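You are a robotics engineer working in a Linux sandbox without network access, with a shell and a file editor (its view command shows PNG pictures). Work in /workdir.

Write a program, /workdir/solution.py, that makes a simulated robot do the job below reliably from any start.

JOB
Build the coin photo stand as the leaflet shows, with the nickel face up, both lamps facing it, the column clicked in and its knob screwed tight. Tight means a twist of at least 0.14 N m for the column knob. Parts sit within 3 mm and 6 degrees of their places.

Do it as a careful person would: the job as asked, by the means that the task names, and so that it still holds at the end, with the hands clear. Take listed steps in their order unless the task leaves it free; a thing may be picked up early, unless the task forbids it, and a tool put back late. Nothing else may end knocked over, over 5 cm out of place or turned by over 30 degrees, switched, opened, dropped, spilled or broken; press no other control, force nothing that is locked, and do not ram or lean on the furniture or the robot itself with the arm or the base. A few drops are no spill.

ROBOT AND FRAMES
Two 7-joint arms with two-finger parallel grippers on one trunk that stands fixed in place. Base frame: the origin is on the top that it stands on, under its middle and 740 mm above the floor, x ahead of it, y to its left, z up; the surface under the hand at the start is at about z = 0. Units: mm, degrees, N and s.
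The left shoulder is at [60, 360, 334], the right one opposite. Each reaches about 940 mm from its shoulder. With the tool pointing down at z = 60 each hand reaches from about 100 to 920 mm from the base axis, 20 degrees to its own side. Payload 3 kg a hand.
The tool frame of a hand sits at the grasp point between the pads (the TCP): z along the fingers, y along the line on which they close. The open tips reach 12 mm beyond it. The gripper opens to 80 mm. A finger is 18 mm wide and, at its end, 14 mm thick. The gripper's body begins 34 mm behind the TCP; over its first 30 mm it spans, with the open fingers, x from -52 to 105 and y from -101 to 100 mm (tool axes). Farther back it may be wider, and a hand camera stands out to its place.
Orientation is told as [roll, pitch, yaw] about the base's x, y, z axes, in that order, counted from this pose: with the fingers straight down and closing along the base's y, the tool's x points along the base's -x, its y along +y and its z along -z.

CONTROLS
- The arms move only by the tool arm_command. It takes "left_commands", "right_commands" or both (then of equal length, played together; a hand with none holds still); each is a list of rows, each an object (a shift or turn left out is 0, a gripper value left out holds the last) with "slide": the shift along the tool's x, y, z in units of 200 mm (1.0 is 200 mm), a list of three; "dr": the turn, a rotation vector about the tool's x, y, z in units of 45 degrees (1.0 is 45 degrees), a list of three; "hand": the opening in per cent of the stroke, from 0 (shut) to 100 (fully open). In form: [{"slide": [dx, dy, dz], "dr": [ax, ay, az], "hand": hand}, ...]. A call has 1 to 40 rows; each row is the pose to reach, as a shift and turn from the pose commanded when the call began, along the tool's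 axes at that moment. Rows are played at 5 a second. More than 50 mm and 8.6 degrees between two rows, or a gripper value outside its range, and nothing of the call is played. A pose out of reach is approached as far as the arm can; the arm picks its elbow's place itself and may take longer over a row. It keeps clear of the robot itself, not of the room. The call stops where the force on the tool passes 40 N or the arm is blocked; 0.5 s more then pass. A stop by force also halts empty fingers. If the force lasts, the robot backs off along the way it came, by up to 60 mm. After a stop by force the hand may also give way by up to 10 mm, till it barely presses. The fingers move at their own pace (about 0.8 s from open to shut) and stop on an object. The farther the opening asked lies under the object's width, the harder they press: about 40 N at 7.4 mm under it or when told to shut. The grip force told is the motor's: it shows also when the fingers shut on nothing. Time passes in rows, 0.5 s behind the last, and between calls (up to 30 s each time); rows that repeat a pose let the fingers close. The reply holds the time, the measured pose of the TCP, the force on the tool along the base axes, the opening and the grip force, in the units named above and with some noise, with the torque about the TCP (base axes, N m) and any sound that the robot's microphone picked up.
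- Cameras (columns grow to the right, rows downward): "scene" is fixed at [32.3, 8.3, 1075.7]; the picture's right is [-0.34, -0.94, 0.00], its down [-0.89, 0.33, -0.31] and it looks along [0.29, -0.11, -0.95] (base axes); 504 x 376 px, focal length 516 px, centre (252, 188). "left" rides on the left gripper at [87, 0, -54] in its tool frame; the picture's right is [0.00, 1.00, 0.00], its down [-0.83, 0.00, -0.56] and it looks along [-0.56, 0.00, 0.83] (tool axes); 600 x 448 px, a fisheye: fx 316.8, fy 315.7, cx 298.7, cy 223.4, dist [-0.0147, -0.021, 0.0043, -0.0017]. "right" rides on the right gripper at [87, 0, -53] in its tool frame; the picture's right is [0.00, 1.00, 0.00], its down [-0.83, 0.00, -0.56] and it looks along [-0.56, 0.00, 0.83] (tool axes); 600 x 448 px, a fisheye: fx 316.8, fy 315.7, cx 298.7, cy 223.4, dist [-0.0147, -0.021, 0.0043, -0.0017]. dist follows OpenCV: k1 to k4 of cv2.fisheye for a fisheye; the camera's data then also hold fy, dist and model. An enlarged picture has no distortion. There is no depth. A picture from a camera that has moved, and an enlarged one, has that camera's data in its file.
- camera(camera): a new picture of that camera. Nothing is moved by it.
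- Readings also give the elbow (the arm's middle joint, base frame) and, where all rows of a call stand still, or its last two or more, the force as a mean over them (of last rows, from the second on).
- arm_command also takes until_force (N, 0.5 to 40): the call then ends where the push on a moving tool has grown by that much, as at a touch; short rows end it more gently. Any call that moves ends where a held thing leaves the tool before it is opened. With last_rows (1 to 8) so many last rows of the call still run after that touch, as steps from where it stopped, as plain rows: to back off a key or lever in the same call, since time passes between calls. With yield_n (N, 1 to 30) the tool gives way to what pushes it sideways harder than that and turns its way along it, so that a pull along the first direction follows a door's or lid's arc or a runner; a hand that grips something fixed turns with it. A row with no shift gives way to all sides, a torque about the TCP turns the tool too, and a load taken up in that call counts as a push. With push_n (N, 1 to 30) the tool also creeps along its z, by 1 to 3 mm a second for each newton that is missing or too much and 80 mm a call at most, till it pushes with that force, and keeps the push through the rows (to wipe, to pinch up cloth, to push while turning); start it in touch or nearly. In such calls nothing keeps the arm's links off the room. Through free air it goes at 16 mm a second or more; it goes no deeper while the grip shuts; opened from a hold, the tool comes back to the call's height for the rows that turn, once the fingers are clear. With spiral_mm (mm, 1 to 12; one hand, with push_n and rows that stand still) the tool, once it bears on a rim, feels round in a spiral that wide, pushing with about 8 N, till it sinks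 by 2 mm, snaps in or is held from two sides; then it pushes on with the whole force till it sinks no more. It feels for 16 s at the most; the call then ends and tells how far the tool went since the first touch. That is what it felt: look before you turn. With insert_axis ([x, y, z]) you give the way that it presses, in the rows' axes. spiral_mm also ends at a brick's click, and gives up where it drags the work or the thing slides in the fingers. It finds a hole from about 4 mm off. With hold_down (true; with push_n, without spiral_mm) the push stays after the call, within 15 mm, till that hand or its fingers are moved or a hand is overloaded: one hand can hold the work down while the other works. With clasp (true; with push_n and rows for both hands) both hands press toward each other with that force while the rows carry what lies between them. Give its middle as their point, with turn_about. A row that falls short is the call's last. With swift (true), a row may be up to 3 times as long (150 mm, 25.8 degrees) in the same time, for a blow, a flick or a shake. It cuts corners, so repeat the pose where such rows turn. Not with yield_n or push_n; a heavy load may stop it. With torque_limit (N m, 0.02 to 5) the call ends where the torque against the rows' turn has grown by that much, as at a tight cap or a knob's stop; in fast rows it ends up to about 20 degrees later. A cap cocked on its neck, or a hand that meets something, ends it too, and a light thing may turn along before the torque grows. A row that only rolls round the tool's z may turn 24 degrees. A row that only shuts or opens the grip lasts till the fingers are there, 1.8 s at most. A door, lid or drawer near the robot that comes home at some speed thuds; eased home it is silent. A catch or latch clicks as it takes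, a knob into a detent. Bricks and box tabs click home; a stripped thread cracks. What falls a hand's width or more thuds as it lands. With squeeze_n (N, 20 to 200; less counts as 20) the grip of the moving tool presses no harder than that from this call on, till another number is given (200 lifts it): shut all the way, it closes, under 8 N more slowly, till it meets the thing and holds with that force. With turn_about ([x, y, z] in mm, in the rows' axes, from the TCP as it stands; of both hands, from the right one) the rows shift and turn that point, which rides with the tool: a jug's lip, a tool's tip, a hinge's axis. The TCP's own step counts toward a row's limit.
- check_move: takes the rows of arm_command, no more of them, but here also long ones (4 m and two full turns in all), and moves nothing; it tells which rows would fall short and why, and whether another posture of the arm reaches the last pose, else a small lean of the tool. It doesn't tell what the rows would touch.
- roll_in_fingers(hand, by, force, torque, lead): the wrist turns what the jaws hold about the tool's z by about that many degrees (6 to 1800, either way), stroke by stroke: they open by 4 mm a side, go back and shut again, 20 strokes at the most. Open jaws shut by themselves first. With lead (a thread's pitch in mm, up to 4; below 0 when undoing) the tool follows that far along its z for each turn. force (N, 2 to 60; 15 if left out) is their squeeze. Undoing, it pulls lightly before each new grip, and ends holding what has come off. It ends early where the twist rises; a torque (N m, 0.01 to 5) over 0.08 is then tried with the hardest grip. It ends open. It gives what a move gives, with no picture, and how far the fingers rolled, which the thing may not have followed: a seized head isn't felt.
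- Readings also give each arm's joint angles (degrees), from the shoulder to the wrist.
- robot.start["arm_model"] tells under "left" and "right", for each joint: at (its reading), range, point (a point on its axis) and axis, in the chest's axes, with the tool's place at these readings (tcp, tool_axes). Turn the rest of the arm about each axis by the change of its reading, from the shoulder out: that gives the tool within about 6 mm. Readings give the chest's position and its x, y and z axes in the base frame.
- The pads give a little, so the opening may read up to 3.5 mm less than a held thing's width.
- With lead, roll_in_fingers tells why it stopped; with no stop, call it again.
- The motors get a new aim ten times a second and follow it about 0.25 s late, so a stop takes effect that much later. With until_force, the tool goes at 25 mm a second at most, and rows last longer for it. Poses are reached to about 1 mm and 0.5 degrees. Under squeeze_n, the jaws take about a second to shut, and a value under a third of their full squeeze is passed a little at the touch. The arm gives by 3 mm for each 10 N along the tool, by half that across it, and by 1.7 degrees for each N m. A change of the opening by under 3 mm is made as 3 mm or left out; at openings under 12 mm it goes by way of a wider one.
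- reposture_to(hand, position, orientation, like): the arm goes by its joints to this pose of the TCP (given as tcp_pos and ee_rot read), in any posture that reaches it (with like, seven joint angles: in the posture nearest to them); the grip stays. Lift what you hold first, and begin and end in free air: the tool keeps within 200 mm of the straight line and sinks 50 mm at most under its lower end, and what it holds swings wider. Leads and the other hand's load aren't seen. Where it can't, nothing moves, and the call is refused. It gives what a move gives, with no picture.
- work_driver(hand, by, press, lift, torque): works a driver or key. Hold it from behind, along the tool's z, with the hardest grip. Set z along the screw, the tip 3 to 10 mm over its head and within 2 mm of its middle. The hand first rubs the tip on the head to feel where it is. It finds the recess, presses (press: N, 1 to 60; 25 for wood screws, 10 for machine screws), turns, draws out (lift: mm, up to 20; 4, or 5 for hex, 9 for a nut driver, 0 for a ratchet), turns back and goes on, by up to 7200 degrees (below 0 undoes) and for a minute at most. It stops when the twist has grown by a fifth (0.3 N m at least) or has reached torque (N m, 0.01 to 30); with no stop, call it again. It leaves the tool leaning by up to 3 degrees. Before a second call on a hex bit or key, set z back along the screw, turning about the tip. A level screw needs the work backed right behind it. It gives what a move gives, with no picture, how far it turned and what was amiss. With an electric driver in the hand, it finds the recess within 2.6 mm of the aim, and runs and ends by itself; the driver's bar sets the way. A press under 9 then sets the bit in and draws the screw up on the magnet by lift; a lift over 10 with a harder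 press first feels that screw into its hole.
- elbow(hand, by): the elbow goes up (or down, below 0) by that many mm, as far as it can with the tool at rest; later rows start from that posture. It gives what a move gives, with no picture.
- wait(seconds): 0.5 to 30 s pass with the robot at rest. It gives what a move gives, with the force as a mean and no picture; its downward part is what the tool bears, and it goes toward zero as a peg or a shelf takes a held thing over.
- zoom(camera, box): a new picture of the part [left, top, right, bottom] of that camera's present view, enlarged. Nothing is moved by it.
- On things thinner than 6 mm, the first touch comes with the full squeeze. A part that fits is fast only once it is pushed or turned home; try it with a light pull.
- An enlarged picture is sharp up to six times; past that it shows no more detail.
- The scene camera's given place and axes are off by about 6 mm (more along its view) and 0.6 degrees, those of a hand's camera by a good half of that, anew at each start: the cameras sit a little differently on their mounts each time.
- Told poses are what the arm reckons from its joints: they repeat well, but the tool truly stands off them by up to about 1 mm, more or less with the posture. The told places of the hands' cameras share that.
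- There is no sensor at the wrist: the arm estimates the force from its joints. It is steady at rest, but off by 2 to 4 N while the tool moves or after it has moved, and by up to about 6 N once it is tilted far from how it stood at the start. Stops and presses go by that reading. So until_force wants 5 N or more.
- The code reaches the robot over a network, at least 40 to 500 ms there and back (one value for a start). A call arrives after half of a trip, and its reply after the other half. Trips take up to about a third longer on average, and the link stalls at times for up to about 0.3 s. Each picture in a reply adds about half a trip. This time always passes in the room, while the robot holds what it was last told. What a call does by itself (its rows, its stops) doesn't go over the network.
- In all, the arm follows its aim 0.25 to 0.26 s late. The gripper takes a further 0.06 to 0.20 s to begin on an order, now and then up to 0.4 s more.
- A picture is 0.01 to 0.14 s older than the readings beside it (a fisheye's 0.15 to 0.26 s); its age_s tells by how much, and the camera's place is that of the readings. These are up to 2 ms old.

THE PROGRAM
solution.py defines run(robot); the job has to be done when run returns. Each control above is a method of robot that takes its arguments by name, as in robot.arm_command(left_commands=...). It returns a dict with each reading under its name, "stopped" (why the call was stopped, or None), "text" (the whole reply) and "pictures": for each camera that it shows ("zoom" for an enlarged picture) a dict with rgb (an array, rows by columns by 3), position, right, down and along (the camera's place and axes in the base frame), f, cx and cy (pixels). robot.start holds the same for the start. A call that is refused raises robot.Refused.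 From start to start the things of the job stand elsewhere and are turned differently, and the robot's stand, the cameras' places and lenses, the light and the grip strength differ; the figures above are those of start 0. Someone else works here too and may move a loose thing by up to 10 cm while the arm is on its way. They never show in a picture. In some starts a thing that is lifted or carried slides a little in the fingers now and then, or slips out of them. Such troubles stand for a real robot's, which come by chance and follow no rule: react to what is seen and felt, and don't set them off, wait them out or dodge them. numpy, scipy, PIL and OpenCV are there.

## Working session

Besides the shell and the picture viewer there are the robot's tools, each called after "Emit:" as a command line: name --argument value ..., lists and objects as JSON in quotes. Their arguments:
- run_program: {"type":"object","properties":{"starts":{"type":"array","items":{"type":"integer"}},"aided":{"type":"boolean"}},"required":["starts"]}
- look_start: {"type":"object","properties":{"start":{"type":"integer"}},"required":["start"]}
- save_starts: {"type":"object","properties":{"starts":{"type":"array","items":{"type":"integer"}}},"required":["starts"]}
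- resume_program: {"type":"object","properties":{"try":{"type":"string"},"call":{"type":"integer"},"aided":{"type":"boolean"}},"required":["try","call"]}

Start 0 reads:
time: 0.0
left_tcp_pos: [633.2, 93.8, 259.3]
left_ee_rot: [0.0, 0.0, 0.0]
left_force: [0.0, 0.0, 0.0]
left_torque: [0.0, 0.0, 0.0]
left_gripper_width: 79.9
left_grip_force: 0.2
left_joint angles: [19.9, 18.4, 5.5, 105.0, -2.1, 56.7, 26.2]
left_elbow: [223.9, 292.0, 608.0]
right_tcp_pos: [584.1, -374.5, 265.0]
right_ee_rot: [0.0, 0.1, 0.1]
right_force: [0.0, 0.0, 0.0]
right_torque: [0.0, 0.0, 0.0]
right_gripper_width: 79.9
right_grip_force: 0.0
right_joint angles: [-1.1, 0.6, -0.5, 128.3, 0.0, 51.2, -1.7]
right_elbow: [146.2, -361.9, 649.0]
chest position: [-0.0, -0.0, 333.8]
chest axes: [[1.0, 0.0004, 0.0], [-0.0004, 1.0, 0.0], [0.0, 0.0, 1.0]]
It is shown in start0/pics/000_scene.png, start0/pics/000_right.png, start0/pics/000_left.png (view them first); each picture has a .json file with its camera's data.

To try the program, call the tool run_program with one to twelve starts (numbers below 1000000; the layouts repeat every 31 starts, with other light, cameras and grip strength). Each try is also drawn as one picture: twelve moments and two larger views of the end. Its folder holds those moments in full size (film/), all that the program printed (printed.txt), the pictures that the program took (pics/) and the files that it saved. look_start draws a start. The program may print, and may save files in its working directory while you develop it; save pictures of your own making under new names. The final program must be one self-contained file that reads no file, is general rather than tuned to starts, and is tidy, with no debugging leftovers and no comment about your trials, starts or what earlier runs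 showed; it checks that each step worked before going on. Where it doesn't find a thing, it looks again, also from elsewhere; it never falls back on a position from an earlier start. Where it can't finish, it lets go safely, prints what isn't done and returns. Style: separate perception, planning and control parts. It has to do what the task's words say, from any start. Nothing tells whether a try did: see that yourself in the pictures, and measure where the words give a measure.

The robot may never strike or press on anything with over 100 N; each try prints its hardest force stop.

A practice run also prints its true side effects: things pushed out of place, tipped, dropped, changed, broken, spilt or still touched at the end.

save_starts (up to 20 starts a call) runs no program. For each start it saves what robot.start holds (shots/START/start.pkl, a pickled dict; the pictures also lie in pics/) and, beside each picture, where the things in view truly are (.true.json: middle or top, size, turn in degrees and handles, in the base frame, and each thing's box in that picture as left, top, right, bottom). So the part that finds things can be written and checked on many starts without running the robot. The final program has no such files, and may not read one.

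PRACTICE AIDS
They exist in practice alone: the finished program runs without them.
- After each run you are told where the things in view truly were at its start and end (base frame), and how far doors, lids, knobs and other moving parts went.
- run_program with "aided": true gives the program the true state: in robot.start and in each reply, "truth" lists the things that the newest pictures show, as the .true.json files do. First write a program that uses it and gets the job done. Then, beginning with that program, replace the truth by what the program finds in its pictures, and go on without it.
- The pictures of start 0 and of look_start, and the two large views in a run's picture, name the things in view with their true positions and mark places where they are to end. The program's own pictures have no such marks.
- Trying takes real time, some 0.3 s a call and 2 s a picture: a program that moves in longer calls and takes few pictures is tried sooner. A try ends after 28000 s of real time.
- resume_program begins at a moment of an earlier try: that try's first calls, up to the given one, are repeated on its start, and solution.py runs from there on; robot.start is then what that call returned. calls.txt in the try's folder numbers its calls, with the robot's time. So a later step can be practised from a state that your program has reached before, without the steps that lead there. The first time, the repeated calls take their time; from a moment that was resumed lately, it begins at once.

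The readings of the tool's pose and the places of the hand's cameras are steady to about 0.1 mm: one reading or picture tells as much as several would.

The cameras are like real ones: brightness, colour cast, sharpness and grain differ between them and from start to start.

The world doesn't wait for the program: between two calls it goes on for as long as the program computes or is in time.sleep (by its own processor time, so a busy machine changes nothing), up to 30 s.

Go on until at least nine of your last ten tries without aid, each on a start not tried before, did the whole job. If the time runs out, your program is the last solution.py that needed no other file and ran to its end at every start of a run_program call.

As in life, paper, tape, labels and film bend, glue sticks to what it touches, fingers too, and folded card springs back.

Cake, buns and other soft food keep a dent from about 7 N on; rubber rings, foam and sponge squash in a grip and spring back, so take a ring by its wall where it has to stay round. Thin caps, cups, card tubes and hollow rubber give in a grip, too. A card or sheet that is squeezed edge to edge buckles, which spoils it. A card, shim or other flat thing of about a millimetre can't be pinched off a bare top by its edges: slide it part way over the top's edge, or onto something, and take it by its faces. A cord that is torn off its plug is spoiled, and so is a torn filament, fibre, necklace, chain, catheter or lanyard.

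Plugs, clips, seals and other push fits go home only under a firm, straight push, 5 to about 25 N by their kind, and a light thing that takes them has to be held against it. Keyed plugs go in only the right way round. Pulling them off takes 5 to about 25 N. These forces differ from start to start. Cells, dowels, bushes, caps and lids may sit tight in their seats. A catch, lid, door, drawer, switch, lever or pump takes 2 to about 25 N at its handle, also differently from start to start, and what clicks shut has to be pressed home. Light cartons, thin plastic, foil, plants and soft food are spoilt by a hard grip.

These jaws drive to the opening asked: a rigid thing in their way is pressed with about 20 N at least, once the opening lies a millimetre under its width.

```bash
cd /workdir; ls -laR . | head -50; cat start0/pics/*.json; nproc; free -g; python3 -c "import cv2, scipy, numpy; print(cv2.__version__, scipy.__version__, numpy.__version__)"; pip list 2>/dev/null
```

```text
.:
total 16
drwxr-xr-x  4 agent agent 4096 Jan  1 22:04 .
drwxr-xr-x 22 root  root  4096 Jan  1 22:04 ..
drwxr-xr-x  2 agent agent 4096 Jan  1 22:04 pics
drwxr-xr-x  3 agent agent 4096 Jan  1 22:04 start0

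./pics:
total 8
drwxr-xr-x 2 agent agent 4096 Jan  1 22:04 .
drwxr-xr-x 4 agent agent 4096 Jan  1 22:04 ..

./start0:
total 12
drwxr-xr-x 3 agent agent 4096 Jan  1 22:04 .
drwxr-xr-x 4 agent agent 4096 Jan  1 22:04 ..
drwxr-xr-x 2 agent agent 4096 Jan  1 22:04 pics

./start0/pics:
total 1016
drwxr-xr-x 2 agent agent   4096 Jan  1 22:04 .
drwxr-xr-x 3 agent agent   4096 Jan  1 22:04 ..
-rw-r--r-- 1 agent agent    266 Jan  1  1970 000_left.json
-rw-r--r-- 1 agent agent 411719 Jan  1  1970 000_left.png
-rw-r--r-- 1 agent agent    270 Jan  1  1970 000_right.json
-rw-r--r-- 1 agent agent 294045 Jan  1  1970 000_right.png
-rw-r--r-- 1 agent agent    194 Jan  1  1970 000_scene.json
-rw-r--r-- 1 agent agent 308546 Jan  1  1970 000_scene.png
{"position": [546.3, 93.7, 312.9], "right": [-0.0017, 1.0, 0.0011], "down": [0.8272, 0.0008, 0.562], "along": [0.562, 0.0018, -0.8272], "f": 316.8, "cx": 298.7, "cy": 223.4, "fy": 315.7, "dist": [-0.0147, -0.021, 0.0043, -0.0017], "model": "fisheye", "age_s": 0.168}{"position": [498.2, -374.0, 319.2], "right": [-0.0035, 1.0, 0.0012], "down": [0.8281, 0.0022, 0.5606], "along": [0.5605, 0.0029, -0.8281], "f": 316.8, "cx": 298.7, "cy": 223.4, "fy": 315.7, "dist": [-0.0147, -0.021, 0.0043, -0.0017], "model": "fisheye", "age_s": 0.226}{"position": [32.3, 8.3, 1075.7], "right": [-0.3434, -0.9392, 0.0], "down": [-0.8934, 0.3267, -0.3084], "along": [0.2896, -0.1059, -0.9513], "f": 516.5, "cx": 252.0, "cy": 188.0, "age_s": 0.079}2
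               total        used        free      shared  buff/cache   available
Mem:               3           0           3           0           0           3
Swap:              0           0           0
4.12.0 1.16.1 2.3.5
```

View /workdir/start0/pics/000_scene.png

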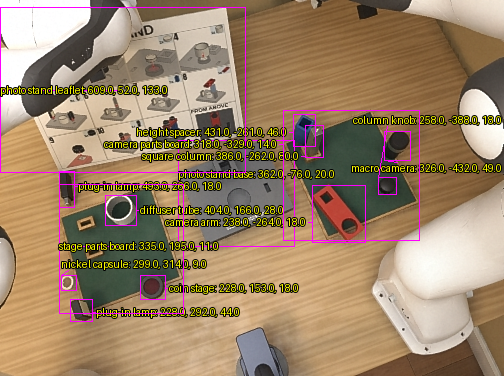

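View /workdir/start0/pics/000_right.png

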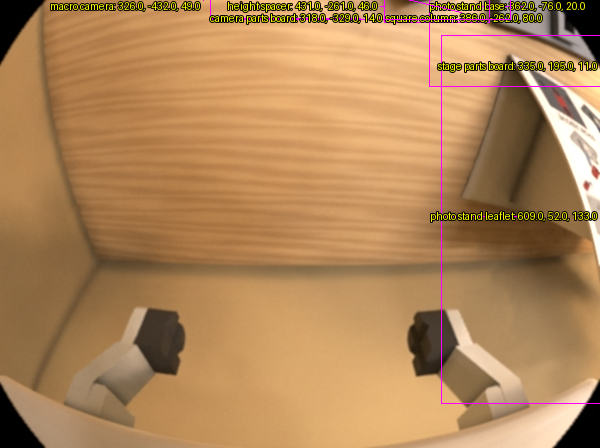

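View /workdir/start0/pics/000_left.png

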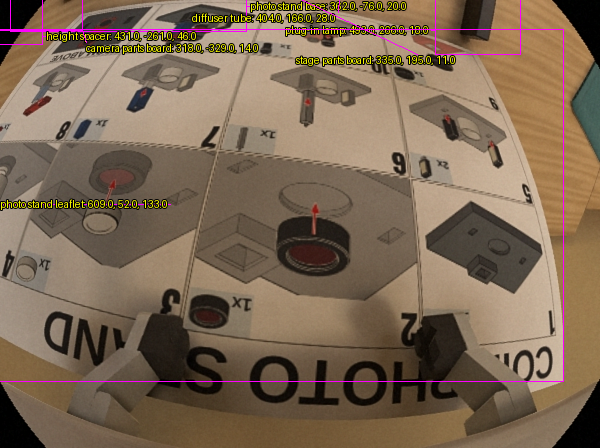

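Emit:
save_starts --starts '[0,1,2,3,4,5,6,7,8,9,10,11,12,13,14,15]'

```text
shots/0: start.pkl, pics/000_scene.true.json, pics/000_right.true.json, pics/000_left.true.json
shots/1: start.pkl, pics/000_scene.true.json, pics/000_right.true.json, pics/000_left.true.json
shots/2: start.pkl, pics/000_scene.true.json, pics/000_right.true.json, pics/000_left.true.json
shots/3: start.pkl, pics/000_scene.true.json, pics/000_right.true.json, pics/000_left.true.json
shots/4: start.pkl, pics/000_scene.true.json, pics/000_right.true.json, pics/000_left.true.json
shots/5: start.pkl, pics/000_scene.true.json, pics/000_right.true.json, pics/000_left.true.json
shots/6: start.pkl, pics/000_scene.true.json, pics/000_right.true.json, pics/000_left.true.json
shots/7: start.pkl, pics/000_scene.true.json, pics/000_right.true.json, pics/000_left.true.json
shots/8: start.pkl, pics/000_scene.true.json, pics/000_right.true.json, pics/000_left.true.json
shots/9: start.pkl, pics/000_scene.true.json, pics/000_right.true.json, pics/000_left.true.json
shots/10: start.pkl, pics/000_scene.true.json, pics/000_right.true.json, pics/000_left.true.json
shots/11: start.pkl, pics/000_scene.true.json, pics/000_right.true.json, pics/000_left.true.json
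shots/12: start.pkl, pics/000_scene.true.json, pics/000_right.true.json, pics/000_left.true.json
shots/13: start.pkl, pics/000_scene.true.json, pics/000_right.true.json, pics/000_left.true.json
shots/14: start.pkl, pics/000_scene.true.json, pics/000_right.true.json, pics/000_left.true.json
shots/15: start.pkl, pics/000_scene.true.json, pics/000_right.true.json, pics/000_left.true.json
```

Emit:
look_start --start 1

```text
time: 0.0
left_tcp_pos: [516.6, 214.9, 288.8]
left_ee_rot: [0.0, 0.1, 0.0]
left_force: [0.0, 0.0, 0.0]
left_torque: [0.0, 0.0, 0.0]
left_gripper_width: 80.1
left_grip_force: 0.0
left_joint angles: [11.2, -8.7, 6.3, 135.3, 1.2, 53.5, 16.7]
left_elbow: [91.0, 345.0, 659.0]
right_tcp_pos: [487.6, -321.5, 251.8]
right_ee_rot: [0.0, 0.0, 0.0]
right_force: [0.0, 0.0, 0.0]
right_torque: [0.0, 0.0, 0.0]
right_gripper_width: 80.1
right_grip_force: 0.0
right_joint angles: [1.6, -13.9, 3.6, 146.9, 1.2, 47.0, 4.2]
right_elbow: [64.1, -355.0, 661.1]
chest position: [-0.1, -0.1, 333.9]
chest axes: [[1.0, 0.0, 0.0], [0.0, 1.0, 0.0], [0.0, 0.0, 1.0]]
head pan, tilt: [-4.8, 62.9]
pictures: runs/002_start1/pics/000_scene.png, runs/002_start1/pics/000_right.png, runs/002_start1/pics/000_left.png
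```

```bash
cd /workdir; cat shots/0/pics/000_scene.true.json; echo; python3 -c "
import pickle
d=pickle.load(open('shots/0/start.pkl','rb'))
for k,v in d.items():
    if k=='pictures':
        for c,p in v.items(): print(c,{a:(b if a!='rgb' else b.shape) for a,b in p.items()})
    else: print(k,v)
"; ls shots/0/pics
```

```text
{"time_s": 0.0, "things": [{"name": "photo stand base", "centre": [362.0, -76.0, 20.0], "size": [200.0, 170.0, 40.0], "yaw": -87.0, "tilt": 0, "foot_top_z": [0.0, 40.0], "box": [178, 140, 294, 246]}, {"name": "coin stage", "centre": [228.0, 153.0, 18.0], "size": [48.0, 48.0, 20.0], "yaw": 175.0, "tilt": 0, "foot_top_z": [8.0, 28.0], "box": [140, 275, 165, 299]}, {"name": "nickel capsule", "centre": [299.0, 314.0, 9.0], "size": [30.0, 30.0, 10.0], "yaw": -93.0, "tilt": 17, "foot_top_z": [0.0, 18.0], "box": [61, 275, 76, 290]}, {"name": "diffuser tube", "centre": [404.0, 166.0, 28.0], "size": [56.0, 56.0, 40.0], "yaw": -100.0, "tilt": 0, "foot_top_z": [8.0, 48.0], "box": [105, 195, 136, 225]}, {"name": "plug-in lamp", "centre": [228.0, 292.0, 44.0], "size": [36.0, 16.0, 72.0], "yaw": 4.0, "tilt": 0, "foot_top_z": [8.0, 80.0], "box": [70, 299, 92, 321]}, {"name": "plug-in lamp", "centre": [493.0, 266.0, 18.0], "size": [36.0, 16.0, 72.0], "yaw": -126.0, "tilt": 90, "foot_top_z": [0.0, 36.0], "box": [59, 171, 74, 207]}, {"name": "height spacer", "centre": [431.0, -261.0, 46.0], "size": [32.0, 32.0, 75.0], "yaw": -142.0, "tilt": 0, "foot_top_z": [8.0, 83.0], "box": [293, 114, 315, 146]}, {"name": "camera arm", "centre": [238.0, -264.0, 18.0], "size": [44.0, 120.0, 20.0], "yaw": -75.0, "tilt": 0, "foot_top_z": [8.0, 28.0], "box": [312, 185, 365, 242]}, {"name": "macro camera", "centre": [326.0, -432.0, 49.0], "size": [40.0, 40.0, 81.0], "yaw": 90.0, "tilt":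 0, "foot_top_z": [8.0, 89.0], "box": [384, 131, 410, 160]}, {"name": "square column", "centre": [386.0, -262.0, 80.0], "size": [20.0, 20.0, 143.0], "yaw": -89.0, "tilt": 0, "foot_top_z": [8.0, 151.0], "box": [305, 125, 323, 157]}, {"name": "column knob", "centre": [258.0, -388.0, 18.0], "size": [34.0, 34.0, 20.0], "yaw": -123.0, "tilt": 0, "foot_top_z": [8.0, 28.0], "box": [378, 177, 396, 194]}, {"name": "photo stand leaflet", "centre": [609.0, 52.0, 133.0], "size": [420.0, 193.0, 265.0], "yaw": -98.0, "tilt": 0, "foot_top_z": [0.0, 265.0], "box": [0, 7, 245, 172]}, {"name": "camera parts board", "centre": [318.0, -329.0, 14.0], "size": [220.0, 240.0, 28.0], "yaw": -89.0, "tilt": 0, "foot_top_z": [0.0, 28.0], "box": [283, 110, 419, 240]}, {"name": "stage parts board", "centre": [335.0, 195.0, 11.0], "size": [210.0, 220.0, 22.0], "yaw": -90.0, "tilt": 0, "foot_top_z": [0.0, 23.0], "box": [59, 184, 183, 313]}]}
stopped None
text time: 0.0
left_tcp_pos: [633.2, 93.8, 259.3]
left_ee_rot: [0.0, 0.0, 0.0]
left_force: [0.0, 0.0, 0.0]
left_torque: [0.0, 0.0, 0.0]
left_gripper_width: 79.9
left_grip_force: 0.2
left_joint angles: [19.9, 18.4, 5.5, 105.0, -2.1, 56.7, 26.2]
left_elbow: [223.9, 292.0, 608.0]
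right_tcp_pos: [584.1, -374.5, 265.0]
right_ee_rot: [0.0, 0.1, 0.1]
right_force: [0.0, 0.0, 0.0]
right_torque: [0.0, 0.0, 0.0]
right_gripper_width: 79.9
right_grip_force: 0.0
right_joint angles: [-1.1, 0.6, -0.5, 128.3, 0.0, 51.2, -1.7]
right_elbow: [146.2, -361.9, 649.0]
chest position: [-0.0, -0.0, 333.8]
chest axes: [[1.0, 0.0004, 0.0], [-0.0004, 1.0, 0.0], [0.0, 0.0, 1.0]]
time 0.0
left_tcp_pos [633.2, 93.8, 259.3]
left_ee_rot [0.0, 0.0, 0.0]
left_force [0.0, 0.0, 0.0]
left_torque [0.0, 0.0, 0.0]
left_gripper_width 79.9
left_grip_force 0.2
left_joint angles [19.9, 18.4, 5.5, 105.0, -2.1, 56.7, 26.2]
left_elbow [223.9, 292.0, 608.0]
right_tcp_pos [584.1, -374.5, 265.0]
right_ee_rot [0.0, 0.1, 0.1]
right_force [0.0, 0.0, 0.0]
right_torque [0.0, 0.0, 0.0]
right_gripper_width 79.9
right_grip_force 0.0
right_joint angles [-1.1, 0.6, -0.5, 128.3, 0.0, 51.2, -1.7]
right_elbow [146.2, -361.9, 649.0]
chest position [-0.0, -0.0, 333.8]
chest axes [[1.0, 0.0004, 0.0], [-0.0004, 1.0, 0.0], [0.0, 0.0, 1.0]]
scene {'position': array([  32.3,    8.3, 1075.7]), 'right': array([-0.3434, -0.9392,  0.    ]), 'down': array([-0.8934,  0.3267, -0.3084]), 'along': array([ 0.2896, -0.1059, -0.9513]), 'f': 516.5, 'cx': 252.0, 'cy': 188.0, 'age_s': 0.079, 'rgb': (376, 504, 3)}
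right {'position': array([ 498.2, -374. ,  319.2]), 'right': array([-0.0035,  1.    ,  0.0012]), 'down': array([0.8281, 0.0022, 0.5606]), 'along': array([ 0.5605,  0.0029, -0.8281]), 'f': 316.8, 'cx': 298.7, 'cy': 223.4, 'fy': 315.7, 'dist': array([-0.0147, -0.021 ,  0.0043, -0.0017]), 'model': 'fisheye', 'age_s': 0.226, 'rgb': (448, 600, 3)}
left {'position': array([546.3,  93.7, 312.9]), 'right': array([-0.0017,  1.    ,  0.0011]), 'down': array([8.272e-01, 8.000e-04, 5.620e-01]), 'along': array([ 0.562 ,  0.0018, -0.8272]), 'f': 316.8, 'cx': 298.7, 'cy': 223.4, 'fy': 315.7, 'dist': array([-0.0147, -0.021 ,  0.0043, -0.0017]), 'model': 'fisheye', 'age_s': 0.168, 'rgb': (448, 600, 3)}
arm_model {'left': {'at': [19.93, 18.4, 5.49, 104.95, -2.06, 56.74, 26.25], 'range': [[-164.0, 164.0], [-99.0, 99.0], [-164.0, 164.0], [6.0, 174.0], [-164.0, 164.0], [-33.0, 179.0], [-209.0, 119.0]], 'point': [[60.0, 360.0, 0.0], [60.0, 360.0, 0.0], [153.8, 326.0, 299.9], [224.4, 292.0, 273.9], [554.1, 132.6, 132.3], [554.1, 132.6, 132.3], [633.1, 93.6, 25.3]], 'axis': [[0.0, 0.0, -1.0], [0.3408, 0.9401, 0.0], [-0.2968, 0.1076, -0.9489], [0.4246, 0.9049, -0.0302], [-0.7498, 0.3701, 0.5485], [0.4426, 0.8967, -0.0001], [0.0, 0.0001, 1.0]], 'slides': [False, False, False, False, False, False, False], 'tcp': [633.0, 93.6, -74.7], 'tool_axes': [[-1.0, 0.0004, 0.0], [0.0004, 1.0, -0.0001], [0.0, -0.0001, -1.0]]}, 'right': {'at': [-1.12, 0.62, -0.5, 128.28, -0.01, 51.2, -1.71], 'range': [[-164.0, 164.0], [-99.0, 99.0], [-164.0, 164.0], [6.0, 174.0], [-164.0, 164.0], [-33.0, 179.0], [-209.0, 119.0]], 'point': [[60.0, -360.0, 0.0], [60.0, -360.0, 0.0], [63.4, -360.1, 316.0], [145.9, -362.4, 315.1], [496.4, -372.3, 138.2], [496.4, -372.3, 138.2], [584.2, -374.8, 31.1]], 'axis': [[0.0, 0.0, 1.0], [0.0195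, 0.9998, 0.0], [0.0107, -0.0002, 0.9999], [0.0283, 0.9996, -0.0001], [0.778, -0.0221, -0.6279], [0.0282, 0.9996, -0.0002], [-0.0015, -0.0001, -1.0]], 'slides': [False, False, False, False, False, False, False], 'tcp': [584.0, -374.8, -68.9], 'tool_axes': [[-1.0, -0.0016, 0.0015], [-0.0016, 1.0, -0.0001], [-0.0015, -0.0001, -1.0]]}}
000_left.json
000_left.png
000_left.true.json
000_right.json
000_right.png
000_right.true.json
000_scene.json
000_scene.png
000_scene.true.json
```

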